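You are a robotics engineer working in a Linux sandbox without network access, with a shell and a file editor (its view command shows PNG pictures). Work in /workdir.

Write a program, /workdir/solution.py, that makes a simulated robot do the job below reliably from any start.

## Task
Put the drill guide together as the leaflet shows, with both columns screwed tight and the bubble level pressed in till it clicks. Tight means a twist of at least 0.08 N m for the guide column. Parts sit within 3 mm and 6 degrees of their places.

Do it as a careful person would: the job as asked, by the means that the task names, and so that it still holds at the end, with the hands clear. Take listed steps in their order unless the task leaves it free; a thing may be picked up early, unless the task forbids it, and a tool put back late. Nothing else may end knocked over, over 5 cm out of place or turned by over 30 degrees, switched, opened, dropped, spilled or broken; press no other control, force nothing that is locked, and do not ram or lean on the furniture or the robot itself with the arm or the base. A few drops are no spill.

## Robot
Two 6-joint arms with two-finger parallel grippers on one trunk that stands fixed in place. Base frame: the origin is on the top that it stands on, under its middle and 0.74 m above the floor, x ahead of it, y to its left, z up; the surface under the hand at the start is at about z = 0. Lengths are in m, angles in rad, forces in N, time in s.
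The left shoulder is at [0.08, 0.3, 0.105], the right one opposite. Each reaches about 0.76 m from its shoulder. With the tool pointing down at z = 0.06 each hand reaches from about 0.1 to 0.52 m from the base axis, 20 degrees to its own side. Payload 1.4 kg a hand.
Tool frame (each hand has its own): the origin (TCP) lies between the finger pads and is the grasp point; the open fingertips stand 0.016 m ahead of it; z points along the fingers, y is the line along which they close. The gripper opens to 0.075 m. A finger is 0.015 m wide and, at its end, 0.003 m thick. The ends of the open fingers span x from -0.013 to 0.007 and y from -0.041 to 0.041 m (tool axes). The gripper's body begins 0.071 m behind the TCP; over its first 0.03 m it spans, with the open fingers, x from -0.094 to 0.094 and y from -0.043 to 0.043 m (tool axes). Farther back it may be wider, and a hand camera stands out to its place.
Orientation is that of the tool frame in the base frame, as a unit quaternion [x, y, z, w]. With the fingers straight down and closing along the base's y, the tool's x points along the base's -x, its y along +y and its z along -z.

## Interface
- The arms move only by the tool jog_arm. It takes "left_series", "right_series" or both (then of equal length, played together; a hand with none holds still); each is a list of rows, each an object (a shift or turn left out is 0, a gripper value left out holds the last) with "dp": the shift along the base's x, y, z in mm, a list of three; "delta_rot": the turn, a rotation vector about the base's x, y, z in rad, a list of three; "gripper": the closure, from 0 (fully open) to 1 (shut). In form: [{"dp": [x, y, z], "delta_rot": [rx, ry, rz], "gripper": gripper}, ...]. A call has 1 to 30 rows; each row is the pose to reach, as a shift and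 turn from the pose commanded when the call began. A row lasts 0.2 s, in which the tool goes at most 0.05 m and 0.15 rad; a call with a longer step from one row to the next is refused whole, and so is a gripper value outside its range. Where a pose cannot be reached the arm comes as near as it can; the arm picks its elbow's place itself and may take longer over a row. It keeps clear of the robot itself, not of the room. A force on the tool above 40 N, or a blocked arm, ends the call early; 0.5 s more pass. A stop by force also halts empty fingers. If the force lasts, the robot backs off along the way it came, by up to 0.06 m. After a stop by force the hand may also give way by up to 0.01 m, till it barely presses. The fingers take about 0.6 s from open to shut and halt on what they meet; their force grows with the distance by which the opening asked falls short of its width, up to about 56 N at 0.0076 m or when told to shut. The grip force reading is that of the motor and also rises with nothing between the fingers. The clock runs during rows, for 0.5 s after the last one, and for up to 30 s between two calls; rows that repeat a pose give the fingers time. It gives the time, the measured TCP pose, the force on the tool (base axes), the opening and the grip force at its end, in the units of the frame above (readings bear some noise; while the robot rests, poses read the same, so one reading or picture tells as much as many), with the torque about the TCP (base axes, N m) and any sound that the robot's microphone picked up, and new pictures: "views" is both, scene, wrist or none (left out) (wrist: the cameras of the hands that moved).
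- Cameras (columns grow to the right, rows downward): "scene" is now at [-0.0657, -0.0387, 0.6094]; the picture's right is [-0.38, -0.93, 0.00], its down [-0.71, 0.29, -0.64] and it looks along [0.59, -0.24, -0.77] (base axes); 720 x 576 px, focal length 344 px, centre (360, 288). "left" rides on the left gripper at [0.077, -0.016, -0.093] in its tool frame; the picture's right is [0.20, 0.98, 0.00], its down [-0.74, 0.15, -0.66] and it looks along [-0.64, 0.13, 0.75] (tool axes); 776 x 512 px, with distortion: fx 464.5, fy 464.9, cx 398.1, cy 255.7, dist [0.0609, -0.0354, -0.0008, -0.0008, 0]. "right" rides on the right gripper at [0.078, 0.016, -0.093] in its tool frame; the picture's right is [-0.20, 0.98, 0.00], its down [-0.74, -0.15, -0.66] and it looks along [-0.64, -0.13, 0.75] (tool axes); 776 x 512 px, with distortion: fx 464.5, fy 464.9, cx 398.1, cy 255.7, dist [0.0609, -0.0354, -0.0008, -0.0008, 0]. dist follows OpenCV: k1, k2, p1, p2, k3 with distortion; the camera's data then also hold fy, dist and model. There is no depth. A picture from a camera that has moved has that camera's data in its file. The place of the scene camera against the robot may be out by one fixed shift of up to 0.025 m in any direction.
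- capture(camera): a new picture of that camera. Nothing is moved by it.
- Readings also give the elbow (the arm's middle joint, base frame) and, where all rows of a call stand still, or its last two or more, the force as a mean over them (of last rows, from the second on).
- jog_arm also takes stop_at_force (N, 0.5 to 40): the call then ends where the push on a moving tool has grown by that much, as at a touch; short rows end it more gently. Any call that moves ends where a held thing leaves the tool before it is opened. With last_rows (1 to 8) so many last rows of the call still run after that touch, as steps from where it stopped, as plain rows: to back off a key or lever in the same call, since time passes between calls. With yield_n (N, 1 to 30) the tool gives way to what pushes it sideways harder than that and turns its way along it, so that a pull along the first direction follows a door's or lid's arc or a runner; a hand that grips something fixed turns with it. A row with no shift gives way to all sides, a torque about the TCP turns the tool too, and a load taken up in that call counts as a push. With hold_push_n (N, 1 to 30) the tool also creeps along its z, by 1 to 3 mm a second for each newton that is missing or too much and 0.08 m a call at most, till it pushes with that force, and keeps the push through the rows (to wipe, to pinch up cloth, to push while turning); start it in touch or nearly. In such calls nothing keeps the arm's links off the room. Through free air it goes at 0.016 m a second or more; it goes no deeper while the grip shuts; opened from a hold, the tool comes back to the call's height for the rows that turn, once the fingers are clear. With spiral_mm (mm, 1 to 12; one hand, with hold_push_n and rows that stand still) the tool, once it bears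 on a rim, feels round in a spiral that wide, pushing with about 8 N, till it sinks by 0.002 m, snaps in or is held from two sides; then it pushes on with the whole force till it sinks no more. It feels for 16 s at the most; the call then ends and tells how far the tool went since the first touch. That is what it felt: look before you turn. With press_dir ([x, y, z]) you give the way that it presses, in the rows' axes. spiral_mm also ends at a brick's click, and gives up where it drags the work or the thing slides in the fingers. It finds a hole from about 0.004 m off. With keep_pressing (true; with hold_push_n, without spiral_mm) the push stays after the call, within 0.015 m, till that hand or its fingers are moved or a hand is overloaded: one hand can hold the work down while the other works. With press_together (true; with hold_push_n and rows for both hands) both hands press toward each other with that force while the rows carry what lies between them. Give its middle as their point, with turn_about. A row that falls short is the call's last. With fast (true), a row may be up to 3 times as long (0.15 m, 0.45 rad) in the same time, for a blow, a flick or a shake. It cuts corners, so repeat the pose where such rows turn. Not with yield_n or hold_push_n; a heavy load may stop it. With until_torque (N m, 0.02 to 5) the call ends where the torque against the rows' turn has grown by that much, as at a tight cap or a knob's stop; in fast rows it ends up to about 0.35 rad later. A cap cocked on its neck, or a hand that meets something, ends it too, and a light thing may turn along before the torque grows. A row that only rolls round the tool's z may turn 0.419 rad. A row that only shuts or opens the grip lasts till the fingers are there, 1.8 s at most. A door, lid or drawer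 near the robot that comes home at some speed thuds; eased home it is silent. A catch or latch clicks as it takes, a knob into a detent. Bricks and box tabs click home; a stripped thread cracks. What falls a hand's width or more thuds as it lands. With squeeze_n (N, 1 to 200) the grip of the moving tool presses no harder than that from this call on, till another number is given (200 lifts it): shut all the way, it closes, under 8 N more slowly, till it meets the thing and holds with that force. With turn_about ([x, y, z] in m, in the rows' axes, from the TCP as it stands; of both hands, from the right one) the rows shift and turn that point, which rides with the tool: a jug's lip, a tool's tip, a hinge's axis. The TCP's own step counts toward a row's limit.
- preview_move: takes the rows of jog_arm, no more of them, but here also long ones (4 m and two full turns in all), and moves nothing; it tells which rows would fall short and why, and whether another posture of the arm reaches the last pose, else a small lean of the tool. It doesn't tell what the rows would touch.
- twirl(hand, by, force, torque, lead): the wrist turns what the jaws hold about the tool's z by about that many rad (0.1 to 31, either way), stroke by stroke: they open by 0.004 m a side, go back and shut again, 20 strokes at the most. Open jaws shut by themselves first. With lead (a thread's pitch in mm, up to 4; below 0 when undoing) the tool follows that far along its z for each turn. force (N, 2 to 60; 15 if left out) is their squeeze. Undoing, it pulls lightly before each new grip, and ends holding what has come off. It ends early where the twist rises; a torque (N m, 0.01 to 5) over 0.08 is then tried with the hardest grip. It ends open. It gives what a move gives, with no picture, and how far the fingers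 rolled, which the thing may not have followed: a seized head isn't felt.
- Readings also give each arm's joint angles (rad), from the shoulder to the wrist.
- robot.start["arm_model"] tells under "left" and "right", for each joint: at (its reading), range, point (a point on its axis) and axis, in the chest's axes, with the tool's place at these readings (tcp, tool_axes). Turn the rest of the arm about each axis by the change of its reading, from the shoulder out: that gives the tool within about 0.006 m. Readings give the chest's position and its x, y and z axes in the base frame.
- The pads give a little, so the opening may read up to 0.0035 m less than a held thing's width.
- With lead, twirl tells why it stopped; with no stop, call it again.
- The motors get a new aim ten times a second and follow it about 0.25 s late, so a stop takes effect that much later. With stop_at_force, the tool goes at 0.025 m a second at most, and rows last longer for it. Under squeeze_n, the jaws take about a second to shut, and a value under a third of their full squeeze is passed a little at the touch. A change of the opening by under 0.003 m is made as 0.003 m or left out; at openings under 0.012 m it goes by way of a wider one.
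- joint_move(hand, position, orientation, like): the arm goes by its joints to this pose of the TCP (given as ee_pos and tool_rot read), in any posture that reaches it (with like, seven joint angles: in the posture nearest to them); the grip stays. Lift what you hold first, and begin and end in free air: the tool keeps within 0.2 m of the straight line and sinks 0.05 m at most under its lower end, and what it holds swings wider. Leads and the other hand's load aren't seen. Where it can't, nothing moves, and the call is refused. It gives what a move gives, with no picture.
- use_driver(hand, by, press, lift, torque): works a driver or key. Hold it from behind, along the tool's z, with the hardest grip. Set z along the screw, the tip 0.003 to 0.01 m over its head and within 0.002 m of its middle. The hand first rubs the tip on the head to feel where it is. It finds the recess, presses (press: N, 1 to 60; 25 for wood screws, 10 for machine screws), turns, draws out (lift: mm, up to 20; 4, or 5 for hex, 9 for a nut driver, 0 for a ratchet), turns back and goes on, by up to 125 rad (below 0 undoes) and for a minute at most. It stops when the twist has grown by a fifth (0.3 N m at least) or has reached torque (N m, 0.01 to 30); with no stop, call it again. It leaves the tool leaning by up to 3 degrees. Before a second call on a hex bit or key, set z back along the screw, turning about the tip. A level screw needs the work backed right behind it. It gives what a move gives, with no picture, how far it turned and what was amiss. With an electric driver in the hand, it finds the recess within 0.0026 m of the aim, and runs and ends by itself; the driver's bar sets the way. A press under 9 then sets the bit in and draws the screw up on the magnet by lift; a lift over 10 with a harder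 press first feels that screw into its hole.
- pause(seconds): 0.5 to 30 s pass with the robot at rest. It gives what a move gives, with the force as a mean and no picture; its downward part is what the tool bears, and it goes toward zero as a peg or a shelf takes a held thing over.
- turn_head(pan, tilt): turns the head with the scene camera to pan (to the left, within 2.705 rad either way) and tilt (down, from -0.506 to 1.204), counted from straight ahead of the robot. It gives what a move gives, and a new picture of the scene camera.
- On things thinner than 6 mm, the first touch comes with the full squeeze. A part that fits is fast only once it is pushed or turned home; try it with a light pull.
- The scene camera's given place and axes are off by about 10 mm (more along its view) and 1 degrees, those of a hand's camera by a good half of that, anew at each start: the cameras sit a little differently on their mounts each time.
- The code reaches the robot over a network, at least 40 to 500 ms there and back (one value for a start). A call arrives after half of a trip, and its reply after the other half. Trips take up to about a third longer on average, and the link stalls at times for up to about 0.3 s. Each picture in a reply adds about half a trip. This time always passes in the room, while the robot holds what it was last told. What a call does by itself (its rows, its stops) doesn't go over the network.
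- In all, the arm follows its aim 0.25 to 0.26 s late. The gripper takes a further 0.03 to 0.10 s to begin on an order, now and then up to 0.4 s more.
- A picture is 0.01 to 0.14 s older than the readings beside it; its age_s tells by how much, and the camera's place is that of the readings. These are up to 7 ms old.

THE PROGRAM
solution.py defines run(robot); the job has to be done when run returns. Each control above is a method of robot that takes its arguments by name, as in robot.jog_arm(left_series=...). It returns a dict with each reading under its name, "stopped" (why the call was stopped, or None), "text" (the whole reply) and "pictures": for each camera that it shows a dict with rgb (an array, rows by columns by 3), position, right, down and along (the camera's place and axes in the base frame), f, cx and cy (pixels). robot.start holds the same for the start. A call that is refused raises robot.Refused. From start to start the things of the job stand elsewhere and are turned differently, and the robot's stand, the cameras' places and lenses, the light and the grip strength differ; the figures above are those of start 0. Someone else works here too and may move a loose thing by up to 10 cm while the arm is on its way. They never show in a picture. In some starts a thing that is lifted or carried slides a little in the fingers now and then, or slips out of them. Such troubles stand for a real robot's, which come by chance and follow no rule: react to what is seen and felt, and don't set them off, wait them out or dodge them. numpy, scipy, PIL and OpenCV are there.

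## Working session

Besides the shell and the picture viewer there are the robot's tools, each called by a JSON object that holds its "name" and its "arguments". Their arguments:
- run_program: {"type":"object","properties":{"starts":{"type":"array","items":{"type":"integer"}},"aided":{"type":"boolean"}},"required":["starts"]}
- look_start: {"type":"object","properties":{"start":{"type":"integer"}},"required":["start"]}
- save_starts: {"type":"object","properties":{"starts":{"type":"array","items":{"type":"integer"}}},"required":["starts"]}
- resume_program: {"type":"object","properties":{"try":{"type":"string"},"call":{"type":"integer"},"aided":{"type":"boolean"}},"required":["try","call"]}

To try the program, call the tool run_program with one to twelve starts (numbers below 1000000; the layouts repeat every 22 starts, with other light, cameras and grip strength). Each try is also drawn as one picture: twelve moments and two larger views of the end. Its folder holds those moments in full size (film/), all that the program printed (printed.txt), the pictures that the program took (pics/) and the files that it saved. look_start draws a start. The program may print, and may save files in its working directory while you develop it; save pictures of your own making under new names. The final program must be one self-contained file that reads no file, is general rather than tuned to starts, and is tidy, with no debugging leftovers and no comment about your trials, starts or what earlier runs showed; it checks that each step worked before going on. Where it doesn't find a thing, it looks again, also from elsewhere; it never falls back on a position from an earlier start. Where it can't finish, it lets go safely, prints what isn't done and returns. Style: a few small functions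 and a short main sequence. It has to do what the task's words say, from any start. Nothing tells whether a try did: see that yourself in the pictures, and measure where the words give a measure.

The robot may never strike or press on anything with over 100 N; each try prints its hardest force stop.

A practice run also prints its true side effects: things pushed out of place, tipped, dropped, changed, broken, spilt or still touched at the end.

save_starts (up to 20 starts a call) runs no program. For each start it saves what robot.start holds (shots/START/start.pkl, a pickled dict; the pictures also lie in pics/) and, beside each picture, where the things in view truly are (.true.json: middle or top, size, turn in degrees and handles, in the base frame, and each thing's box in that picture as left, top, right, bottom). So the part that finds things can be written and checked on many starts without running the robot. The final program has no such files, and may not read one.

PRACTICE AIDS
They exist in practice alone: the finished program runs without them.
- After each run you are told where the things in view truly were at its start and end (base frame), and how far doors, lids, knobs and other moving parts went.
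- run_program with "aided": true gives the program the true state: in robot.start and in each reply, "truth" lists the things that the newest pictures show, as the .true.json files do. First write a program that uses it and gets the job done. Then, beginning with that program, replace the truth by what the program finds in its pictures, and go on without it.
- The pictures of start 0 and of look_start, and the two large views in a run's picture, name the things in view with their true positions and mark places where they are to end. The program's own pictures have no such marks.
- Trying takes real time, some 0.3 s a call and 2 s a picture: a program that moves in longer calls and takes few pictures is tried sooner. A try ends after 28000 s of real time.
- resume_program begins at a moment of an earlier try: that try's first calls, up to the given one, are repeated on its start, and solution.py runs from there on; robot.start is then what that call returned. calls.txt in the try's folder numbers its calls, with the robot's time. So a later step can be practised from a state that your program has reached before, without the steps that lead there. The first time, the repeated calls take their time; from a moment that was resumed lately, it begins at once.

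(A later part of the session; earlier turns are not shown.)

{"name": "run_program", "arguments": {"starts": [34,35,36,37,38,26,27,28,31,32], "aided": true}}

```text
start 34: the program ran to its end; ended at 486 s after 307 calls; force stops 0; side effects: none; picture: runs/028_start34/film.png
truly, at the start (base frame, m): drill guide base middle [0.405, -0.116, 0.033], turned -1.0 degrees; guide bushing middle [0.188, -0.203, 0.026], turned -1.0 degrees; fence pin middle [0.24, -0.204, 0.033], turned -1.0 degrees; fence pin middle [0.286, -0.205, 0.033], turned -1.0 degrees; return spring middle [0.216, -0.139, 0.047], turned -1.0 degrees; return spring middle [0.281, -0.141, 0.047], turned -1.0 degrees; guide carriage middle [0.584, -0.163, 0.024], turned -1.0 degrees; drill spindle middle [0.606, -0.083, 0.079], turned -1.0 degrees; bubble level middle [0.543, -0.218, 0.02], turned -1.0 degrees; guide column middle [0.181, -0.075, 0.087], turned -1.0 degrees; guide column middle [0.256, -0.077, 0.087], turned -1.0 degrees; drill guide parts board middle [0.404, -0.146, 0.013], turned -1.0 degrees; drill guide leaflet middle [0.503, 0.13, 0.133], turned 5.0 degrees; bit stand middle [0.606, -0.083, 0.043], turned -1.0 degrees
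truly, at the end (base frame, m): drill guide base middle [0.405, -0.116, 0.033], turned -1.0 degrees; guide bushing middle [0.188, -0.203, 0.026], turned -1.0 degrees; fence pin middle [0.382, -0.079, 0.049], turned 0.0 degrees; fence pin middle [0.43, -0.08, 0.049], turned 7.0 degrees; return spring middle [0.217, -0.139, 0.047], turned -1.0 degrees; return spring middle [0.282, -0.141, 0.047], turned -1.0 degrees; guide carriage middle [0.584, -0.163, 0.024], turned -1.0 degrees; drill spindle middle [0.606, -0.083, 0.079], turned -1.0 degrees; bubble level middle [0.543, -0.218, 0.02], turned -1.0 degrees; guide column middle [0.357, -0.115, 0.122], turned -9.0 degrees; guide column middle [0.453, -0.117, 0.122], turned -33.0 degrees; drill guide parts board middle [0.404, -0.146, 0.013], turned -1.0 degrees; drill guide leaflet middle [0.503, 0.13, 0.133], turned 5.0 degrees; bit stand middle [0.606, -0.083, 0.043], turned -1.0 degrees
real 1224 cpu 203 pics 127

start 35: the program ran to its end; ended at 711 s after 367 calls; force stops 0; side effects: none; picture: runs/028_start35/film.png
truly, at the start (base frame, m): drill guide base middle [0.411, -0.103, 0.033], turned -1.0 degrees; guide bushing middle [0.195, -0.193, 0.026], turned -1.0 degrees; fence pin middle [0.247, -0.193, 0.033], turned -1.0 degrees; fence pin middle [0.293, -0.194, 0.033], turned -1.0 degrees; return spring middle [0.223, -0.129, 0.047], turned -1.0 degrees; return spring middle [0.288, -0.13, 0.047], turned -1.0 degrees; guide carriage middle [0.591, -0.147, 0.024], turned -1.0 degrees; drill spindle middle [0.611, -0.066, 0.079], turned -1.0 degrees; bubble level middle [0.55, -0.202, 0.02], turned -1.0 degrees; guide column middle [0.186, -0.066, 0.087], turned -1.0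 degrees; guide column middle [0.261, -0.066, 0.087], turned -1.0 degrees; drill guide leaflet middle [0.472, 0.121, 0.133], turned -2.0 degrees; drill guide parts board middle [0.411, -0.133, 0.013], turned -1.0 degrees; bit stand middle [0.612, -0.067, 0.043], turned -1.0 degrees
truly, at the end (base frame, m): drill guide base middle [0.411, -0.103, 0.033], turned -1.0 degrees; guide bushing middle [0.195, -0.192, 0.026], turned -1.0 degrees; fence pin middle [0.388, -0.067, 0.049], turned -126.0 degrees; fence pin middle [0.441, 0.006, 0.006], turned 139.0 degrees; return spring middle [0.223, -0.129, 0.047], turned -1.0 degrees; return spring middle [0.288, -0.129, 0.047], turned -1.0 degrees; guide carriage middle [0.591, -0.147, 0.024], turned -1.0 degrees; drill spindle middle [0.611, -0.066, 0.079], turned -1.0 degrees; bubble level middle [0.55, -0.202, 0.02], turned -1.0 degrees; guide column middle [0.363, -0.102, 0.122], turned -12.0 degrees; guide column middle [0.459, -0.103, 0.122], turned -11.0 degrees; drill guide leaflet middle [0.472, 0.121, 0.133], turned -2.0 degrees; drill guide parts board middle [0.411, -0.133, 0.013], turned -1.0 degrees; bit stand middle [0.612, -0.067, 0.043], turned -1.0 degrees
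fence pin : the hand has no room at the pin
real 1588 cpu 269 pics 149

start 36: the program ran to its end; ended at 1632 s after 577 calls; force stops 0; side effects: guide pin1 on the floor; picture: runs/028_start36/film.png
truly, at the start (base frame, m): drill guide base middle [0.404, -0.11, 0.033], turned 3.0 degrees; return spring middle [0.283, -0.145, 0.047], turned 3.0 degrees; guide carriage middle [0.586, -0.142, 0.024], turned 3.0 degrees; guide column middle [0.252, -0.084, 0.087], turned 3.0 degrees; drill guide leaflet middle [0.428, 0.162, 0.133], turned 16.0 degrees; drill guide parts board middle [0.406, -0.14, 0.013], turned 3.0 degrees; bit stand middle [0.602, -0.061, 0.043], turned 3.0 degrees; pack bottom shell middle [0.466, 0.121, -0.183], turned 0.0 degrees; battery parts board middle [0.466, 0.091, -0.188], turned 0.0 degrees
truly, at the end (base frame, m): drill guide base middle [0.404, -0.11, 0.033], turned 3.0 degrees; return spring middle [0.283, -0.145, 0.047], turned 3.0 degrees; guide carriage middle [0.586, -0.142, 0.024], turned 3.0 degrees; drill spindle middle [0.601, -0.06, 0.079], turned 3.0 degrees; bubble level middle [0.549, -0.2, 0.02], turned 3.0 degrees; guide column middle [0.356, -0.113, 0.122], turned 4.0 degrees; guide column middle [0.452, -0.108, 0.122], turned -12.0 degrees; drill guide leaflet middle [0.428, 0.162, 0.133], turned 16.0 degrees; drill guide parts board middle [0.406, -0.14, 0.013], turned 3.0 degrees; bit stand middle [0.602, -0.061, 0.043], turned 3.0 degrees; pack bottom shell middle [0.466, 0.121, -0.183], turned 0.0 degrees; battery parts board middle [0.466, 0.091, -0.188], turned 0.0 degrees
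fence pin : the pin is not where it should be
real 3021 cpu 913 pics 254

start 37: the program ran to its end; ended at 1105 s after 428 calls; force stops 0; side effects: none; picture: runs/028_start37/film.png
truly, at the start (base frame, m): drill guide base middle [0.403, -0.115, 0.033], turned 0.0 degrees; guide bushing middle [0.187, -0.206, 0.026], turned 0.0 degrees; fence pin middle [0.239, -0.206, 0.033], turned 0.0 degrees; fence pin middle [0.285, -0.206, 0.033], turned 0.0 degrees; return spring middle [0.215, -0.142, 0.047], turned 0.0 degrees; return spring middle [0.28, -0.142, 0.047], turned 0.0 degrees; guide carriage middle [0.582, -0.158, 0.024], turned 0.0 degrees; drill spindle middle [0.603, -0.077, 0.079], turned 0.0 degrees; bubble level middle [0.542, -0.213, 0.02], turned 0.0 degrees; guide column middle [0.178, -0.079, 0.087], turned 0.0 degrees; guide column middle [0.253, -0.079, 0.087], turned 0.0 degrees; drill guide leaflet middle [0.423, 0.176, 0.133], turned -3.0 degrees; drill guide parts board middle [0.403, -0.145, 0.013], turned 0.0 degrees; bit stand middle [0.603, -0.078, 0.043], turned 0.0 degrees
truly, at the end (base frame, m): drill guide base middle [0.403, -0.115, 0.033], turned 0.0 degrees; guide bushing middle [0.187, -0.206, 0.026], turned 0.0 degrees; fence pin middle [0.379, -0.079, 0.049], turned 4.0 degrees; fence pin middle [0.334, -0.18, 0.018], turned -62.0 degrees; return spring middle [0.215, -0.142, 0.047], turned 0.0 degrees; return spring middle [0.279, -0.143, 0.047], turned -3.0 degrees; guide carriage middle [0.583, -0.158, 0.024], turned 0.0 degrees; drill spindle middle [0.603, -0.077, 0.079], turned 0.0 degrees; bubble level middle [0.542, -0.213, 0.02], turned 0.0 degrees; guide column middle [0.224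, 0.042, 0.008], turned -57.0 degrees; guide column middle [0.451, -0.115, 0.122], turned -120.0 degrees; drill guide leaflet middle [0.423, 0.176, 0.133], turned -3.0 degrees; drill guide parts board middle [0.403, -0.145, 0.013], turned 0.0 degrees; bit stand middle [0.603, -0.078, 0.043], turned 0.0 degrees
fence pin : the hand was held up on its way to the pin
col : the hand has no room at the column
real 2255 cpu 565 pics 164

start 38: the program ran to its end; ended at 614 s after 430 calls; force stops 0; side effects: none; picture: runs/028_start38/film.png
truly, at the start (base frame, m): drill guide base middle [0.403, -0.115, 0.033], turned -1.0 degrees; guide bushing middle [0.187, -0.205, 0.026], turned -1.0 degrees; fence pin middle [0.239, -0.206, 0.033], turned -1.0 degrees; fence pin middle [0.285, -0.206, 0.033], turned -1.0 degrees; return spring middle [0.215, -0.141, 0.047], turned -1.0 degrees; return spring middle [0.28, -0.142, 0.047], turned -1.0 degrees; guide carriage middle [0.583, -0.159, 0.024], turned -1.0 degrees; drill spindle middle [0.603, -0.079, 0.079], turned -1.0 degrees; bubble level middle [0.542, -0.215, 0.02], turned -1.0 degrees; guide column middle [0.179, -0.078, 0.087], turned -1.0 degrees; guide column middle [0.254, -0.079, 0.087], turned -1.0 degrees; drill guide leaflet middle [0.434, 0.166, 0.133], turned 4.0 degrees; drill guide parts board middle [0.403, -0.145, 0.013], turned -1.0 degrees; bit stand middle [0.604, -0.08, 0.043], turned -1.0 degrees
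truly, at the end (base frame, m): drill guide base middle [0.403, -0.116, 0.033], turned -1.0 degrees; guide bushing middle [0.187, -0.205, 0.026], turned -1.0 degrees; fence pin middle [0.379, -0.08, 0.049], turned -11.0 degrees; fence pin middle [0.427, -0.08, 0.049], turned -5.0 degrees; return spring middle [0.215, -0.141, 0.047], turned -1.0 degrees; return spring middle [0.28, -0.142, 0.047], turned -1.0 degrees; guide carriage middle [0.583, -0.159, 0.024], turned -1.0 degrees; drill spindle middle [0.603, -0.079, 0.079], turned -1.0 degrees; bubble level middle [0.542, -0.215, 0.02], turned -1.0 degrees; guide column middle [0.355, -0.115, 0.122], turned -2.0 degrees; guide column middle [0.451, -0.116, 0.122], turned -9.0 degrees; drill guide leaflet middle [0.434, 0.166, 0.133], turned 4.0 degrees; drill guide parts board middle [0.403, -0.145, 0.013], turned -1.0 degrees; bit stand middle [0.604, -0.08, 0.043], turned -1.0 degrees
real 1513 cpu 241 pics 185

start 26: the program ran to its end; ended at 518 s after 249 calls; force stops 0; side effects: none; picture: runs/028_start26/film.png
truly, at the start (base frame, m): drill guide base middle [0.403, -0.122, 0.033], turned -1.0 degrees; guide bushing middle [0.185, -0.208, 0.026], turned -1.0 degrees; fence pin middle [0.237, -0.209, 0.033], turned -1.0 degrees; fence pin middle [0.283, -0.211, 0.033], turned -1.0 degrees; return spring middle [0.214, -0.145, 0.047], turned -1.0 degrees; return spring middle [0.279, -0.146, 0.047], turned -1.0 degrees; guide carriage middle [0.582, -0.168, 0.024], turned -1.0 degrees; drill spindle middle [0.603, -0.088, 0.079], turned -1.0 degrees; bubble level middle [0.54, -0.223, 0.02], turned -1.0 degrees; guide column middle [0.179, -0.081, 0.087], turned -1.0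 degrees; guide column middle [0.254, -0.083, 0.087], turned -1.0 degrees; drill guide leaflet middle [0.442, 0.156, 0.133], turned 4.0 degrees; drill guide parts board middle [0.402, -0.152, 0.013], turned -1.0 degrees; bit stand middle [0.604, -0.089, 0.043], turned -1.0 degrees
truly, at the end (base frame, m): drill guide base middle [0.403, -0.121, 0.033], turned -1.0 degrees; guide bushing middle [0.185, -0.208, 0.026], turned -1.0 degrees; fence pin middle [0.38, -0.085, 0.049], turned -11.0 degrees; fence pin middle [0.428, -0.086, 0.049], turned -17.0 degrees; return spring middle [0.214, -0.145, 0.047], turned -1.0 degrees; return spring middle [0.279, -0.146, 0.047], turned -1.0 degrees; guide carriage middle [0.582, -0.168, 0.024], turned -1.0 degrees; drill spindle middle [0.603, -0.088, 0.079], turned -1.0 degrees; bubble level middle [0.54, -0.223, 0.02], turned -1.0 degrees; guide column middle [0.355, -0.12, 0.122], turned -12.0 degrees; guide column middle [0.451, -0.123, 0.122], turned -6.0 degrees; drill guide leaflet middle [0.442, 0.156, 0.133], turned 4.0 degrees; drill guide parts board middle [0.402, -0.152, 0.013], turned -1.0 degrees; bit stand middle [0.604, -0.089, 0.043], turned -1.0 degrees
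real 1188 cpu 183 pics 98

start 27: the program ran to its end; ended at 559 s after 286 calls; force stops 0; side effects: none; picture: runs/028_start27/film.png
truly, at the start (base frame, m): drill guide base middle [0.404, -0.102, 0.033], turned 3.0 degrees; guide bushing middle [0.194, -0.204, 0.026], turned 3.0 degrees; fence pin middle [0.246, -0.202, 0.033], turned 3.0 degrees; fence pin middle [0.292, -0.199, 0.033], turned 3.0 degrees; return spring middle [0.218, -0.139, 0.047], turned 3.0 degrees; return spring middle [0.283, -0.136, 0.047], turned 3.0 degrees; guide carriage middle [0.586, -0.134, 0.024], turned 3.0 degrees; drill spindle middle [0.602, -0.053, 0.079], turned 3.0 degrees; bubble level middle [0.549, -0.192, 0.02], turned 3.0 degrees; guide column middle [0.178, -0.078, 0.087], turned 3.0 degrees; guide column middle [0.253, -0.074, 0.087], turned 3.0 degrees; drill guide leaflet middle [0.459, 0.148, 0.133], turned 5.0 degrees; drill guide parts board middle [0.406, -0.132, 0.013], turned 3.0 degrees; bit stand middle [0.602, -0.054, 0.043], turned 3.0 degrees
truly, at the end (base frame, m): drill guide base middle [0.406, -0.103, 0.033], turned 3.0 degrees; guide bushing middle [0.197, -0.207, 0.026], turned 3.0 degrees; fence pin middle [0.38, -0.068, 0.049], turned -8.0 degrees; fence pin middle [0.428, -0.066, 0.049], turned 152.0 degrees; return spring middle [0.22, -0.142, 0.047], turned 3.0 degrees; return spring middle [0.285, -0.138, 0.047], turned 3.0 degrees; guide carriage middle [0.588, -0.135, 0.024], turned 3.0 degrees; drill spindle middle [0.604, -0.053, 0.079], turned 3.0 degrees; bubble level middle [0.552, -0.193, 0.02], turned 3.0 degrees; guide column middle [0.358, -0.106, 0.122], turned -7.0 degrees; guide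 column middle [0.454, -0.101, 0.122], turned -24.0 degrees; drill guide leaflet middle [0.459, 0.148, 0.133], turned 5.0 degrees; drill guide parts board middle [0.408, -0.133, 0.013], turned 3.0 degrees; bit stand middle [0.604, -0.054, 0.043], turned 3.0 degrees
real 1362 cpu 267 pics 114

start 28: the program ran to its end; ended at 1856 s after 479 calls; force stops 0; side effects: none; picture: runs/028_start28/film.png
truly, at the start (base frame, m): drill guide base middle [0.406, -0.114, 0.033], turned 0.0 degrees; guide bushing middle [0.191, -0.206, 0.026], turned 0.0 degrees; fence pin middle [0.243, -0.206, 0.033], turned 0.0 degrees; fence pin middle [0.289, -0.206, 0.033], turned 0.0 degrees; return spring middle [0.218, -0.142, 0.047], turned 0.0 degrees; return spring middle [0.283, -0.142, 0.047], turned 0.0 degrees; guide carriage middle [0.586, -0.156, 0.024], turned 0.0 degrees; drill spindle middle [0.606, -0.075, 0.079], turned 0.0 degrees; bubble level middle [0.546, -0.212, 0.02], turned 0.0 degrees; guide column middle [0.181, -0.079, 0.087], turned 0.0 degrees; guide column middle [0.256, -0.079, 0.087], turned 0.0 degrees; drill guide parts board middle [0.406, -0.144, 0.013], turned 0.0 degrees; drill guide leaflet middle [0.475, 0.163, 0.133], turned -5.0 degrees; bit stand middle [0.606, -0.076, 0.043], turned 0.0 degrees
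truly, at the end (base frame, m): drill guide base middle [0.406, -0.114, 0.033], turned 0.0 degrees; guide bushing middle [0.191, -0.206, 0.026], turned 0.0 degrees; fence pin middle [0.382, -0.078, 0.049], turned -7.0 degrees; fence pin middle [0.43, -0.078, 0.049], turned 11.0 degrees; return spring middle [0.218, -0.143, 0.047], turned 2.0 degrees; return spring middle [0.283, -0.142, 0.047], turned 0.0 degrees; guide carriage middle [0.586, -0.156, 0.024], turned 0.0 degrees; drill spindle middle [0.606, -0.075, 0.079], turned 0.0 degrees; bubble level middle [0.546, -0.212, 0.02], turned 0.0 degrees; guide column middle [0.264, 0.071, 0.008], turned 90.0 degrees; guide column middle [0.454, -0.114, 0.122], turned -165.0 degrees; drill guide parts board middle [0.406, -0.144, 0.013], turned 0.0 degrees; drill guide leaflet middle [0.475, 0.164, 0.133], turned -5.0 degrees; bit stand middle [0.606, -0.076, 0.043], turned 0.0 degrees
col : the column was not found
real 3696 cpu 1455 pics 197

start 31: the program ran to its end; ended at 2470 s after 573 calls; force stops 0; side effects: none; picture: runs/028_start31/film.png
truly, at the start (base frame, m): drill guide base middle [0.405, -0.109, 0.033], turned -1.0 degrees; guide bushing middle [0.188, -0.196, 0.026], turned -1.0 degrees; fence pin middle [0.24, -0.197, 0.033], turned -1.0 degrees; fence pin middle [0.286, -0.198, 0.033], turned -1.0 degrees; return spring middle [0.216, -0.133, 0.047], turned -1.0 degrees; return spring middle [0.281, -0.134, 0.047], turned -1.0 degrees; guide carriage middle [0.584, -0.155, 0.024], turned -1.0 degrees; drill spindle middle [0.605, -0.074, 0.079], turned -1.0 degrees; bubble level middle [0.543, -0.21, 0.02], turned -1.0 degrees; guide column middle [0.181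, -0.069, 0.087], turned -1.0 degrees; guide column middle [0.256, -0.071, 0.087], turned -1.0 degrees; drill guide leaflet middle [0.491, 0.137, 0.133], turned 4.0 degrees; drill guide parts board middle [0.404, -0.139, 0.013], turned -1.0 degrees; bit stand middle [0.606, -0.075, 0.043], turned -1.0 degrees
truly, at the end (base frame, m): drill guide base middle [0.405, -0.108, 0.033], turned -1.0 degrees; guide bushing middle [0.188, -0.196, 0.026], turned -1.0 degrees; fence pin middle [0.382, -0.071, 0.049], turned -15.0 degrees; fence pin middle [0.429, -0.073, 0.049], turned -11.0 degrees; return spring middle [0.216, -0.132, 0.047], turned -1.0 degrees; return spring middle [0.282, -0.133, 0.047], turned -4.0 degrees; guide carriage middle [0.584, -0.154, 0.024], turned -1.0 degrees; drill spindle middle [0.605, -0.074, 0.079], turned -1.0 degrees; bubble level middle [0.543, -0.209, 0.02], turned -1.0 degrees; guide column middle [0.357, -0.107, 0.122], turned -11.0 degrees; guide column middle [0.315, -0.147, 0.02], turned -147.0 degrees; drill guide leaflet middle [0.491, 0.137, 0.133], turned 4.0 degrees; drill guide parts board middle [0.404, -0.138, 0.013], turned -1.0 degrees; bit stand middle [0.606, -0.075, 0.043], turned -1.0 degrees
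col : the hand was held up on its way to the column
real 4686 cpu 1968 pics 246

start 32: the program ran to its end; ended at 650 s after 350 calls; force stops 0; side effects: none; picture: runs/028_start32/film.png
truly, at the start (base frame, m): drill guide base middle [0.416, -0.114, 0.033], turned -3.0 degrees; guide bushing middle [0.197, -0.195, 0.026], turned -3.0 degrees; fence pin middle [0.249, -0.198, 0.033], turned -3.0 degrees; fence pin middle [0.295, -0.2, 0.033], turned -3.0 degrees; return spring middle [0.227, -0.133, 0.047], turned -3.0 degrees; return spring middle [0.292, -0.136, 0.047], turned -3.0 degrees; guide carriage middle [0.594, -0.164, 0.024], turned -3.0 degrees; drill spindle middle [0.617, -0.085, 0.079], turned -3.0 degrees; bubble level middle [0.551, -0.218, 0.02], turned -3.0 degrees; guide column middle [0.193, -0.068, 0.087], turned -3.0 degrees; guide column middle [0.268, -0.072, 0.087], turned -3.0 degrees; drill guide parts board middle [0.415, -0.144, 0.013], turned -3.0 degrees; drill guide leaflet middle [0.484, 0.119, 0.133], turned 1.0 degrees; bit stand middle [0.618, -0.085, 0.043], turned -3.0 degrees
truly, at the end (base frame, m): drill guide base middle [0.416, -0.114, 0.033], turned -3.0 degrees; guide bushing middle [0.197, -0.195, 0.026], turned -3.0 degrees; fence pin middle [0.394, -0.076, 0.049], turned -19.0 degrees; fence pin middle [0.442, -0.079, 0.049], turned -29.0 degrees; return spring middle [0.227, -0.132, 0.047], turned -2.0 degrees; return spring middle [0.292, -0.136, 0.047], turned -3.0 degrees; guide carriage middle [0.594, -0.164, 0.024], turned -3.0 degrees; drill spindle middle [0.617, -0.085, 0.079], turned -3.0 degrees; bubble level middle [0.551, -0.218, 0.02], turned -3.0 degrees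; guide column middle [0.368, -0.111, 0.122], turned -10.0 degrees; guide column middle [0.464, -0.116, 0.122], turned -101.0 degrees; drill guide parts board middle [0.415, -0.144, 0.013], turned -3.0 degrees; drill guide leaflet middle [0.484, 0.119, 0.133], turned 1.0 degrees; bit stand middle [0.618, -0.085, 0.043], turned -3.0 degrees
real 1632 cpu 305 pics 139
```

```bash
cd /workdir; wc -l src/*; ls dev runs | head -80; cat b.sh dev/s2.sh
```

```text
   99 src/a_geom.py
  193 src/b_shapes.py
   76 src/c_kit.py
  195 src/d_vision.py
  160 src/e_arm.py
  133 src/f_cell.py
  202 src/g_find.py
  141 src/h_grasp.py
  367 src/i_steps.py
   14 src/z_main.py
 1580 total
dev:
armerr.py
calib.pkl
calib.py
crop.py
dbg.py
dims.py
e1.py
e2.py
e3.py
env.py
errmodel.py
fake.py
findtest.py
fing.pkl
fing.py
fing2.py
fit.py
geo.py
held.py
kin.py
lg.py
lib0.py
m1.png
mont.py
moves.py
poses.pkl
r1.py
r2.py
r3.py
r4.py
r5.py
r6.py
r7.py
rw.py
s.sh
s2.sh
src_021
src_023
src_024
src_027
sum.py
t1.py
vl.py
vm.py
x1.py
x2.py
x3.py
x4.py
x5.py
x6.py
x7.py

runs:
003_start0
004_start17
005_start15
005_start2
005_start3
005_start39
005_start6
006_start17
007_start17
008_start17
009_start17
010_start17
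011_start17
012_start17
013_start17
014_start17
015_start17
016_start17
017_start0
017_start1
017_start2
017_start3
017_start4
017_start5
018_start3
019_start10
#!/bin/bash
# dev build: b.sh dev/xN.py
cd /workdir && cat src/[a-y]_*.py dev/dbg.py dev/x1.py "$@" > solution.py && python -m py_compile solution.py
#!/bin/bash
# shorter trace: s2.sh run [width]; collapses repeats
grep -nE '^####|^== (put_down|gauge|check_base|retire)|   > (found|DROP|best_pinch|rest)|!!|TROUBLE|>> .*(left the tool|thud)|SLID|Traceback' runs/$1/trace.txt | sed -E 's/\[[0-9]+\] t[0-9]+ .*>> />> /; s/(e column|ence pin|n spring|carriage| spindle) \[/[/g; s/ +/ /g' | cut -c1-${2:-150}
```

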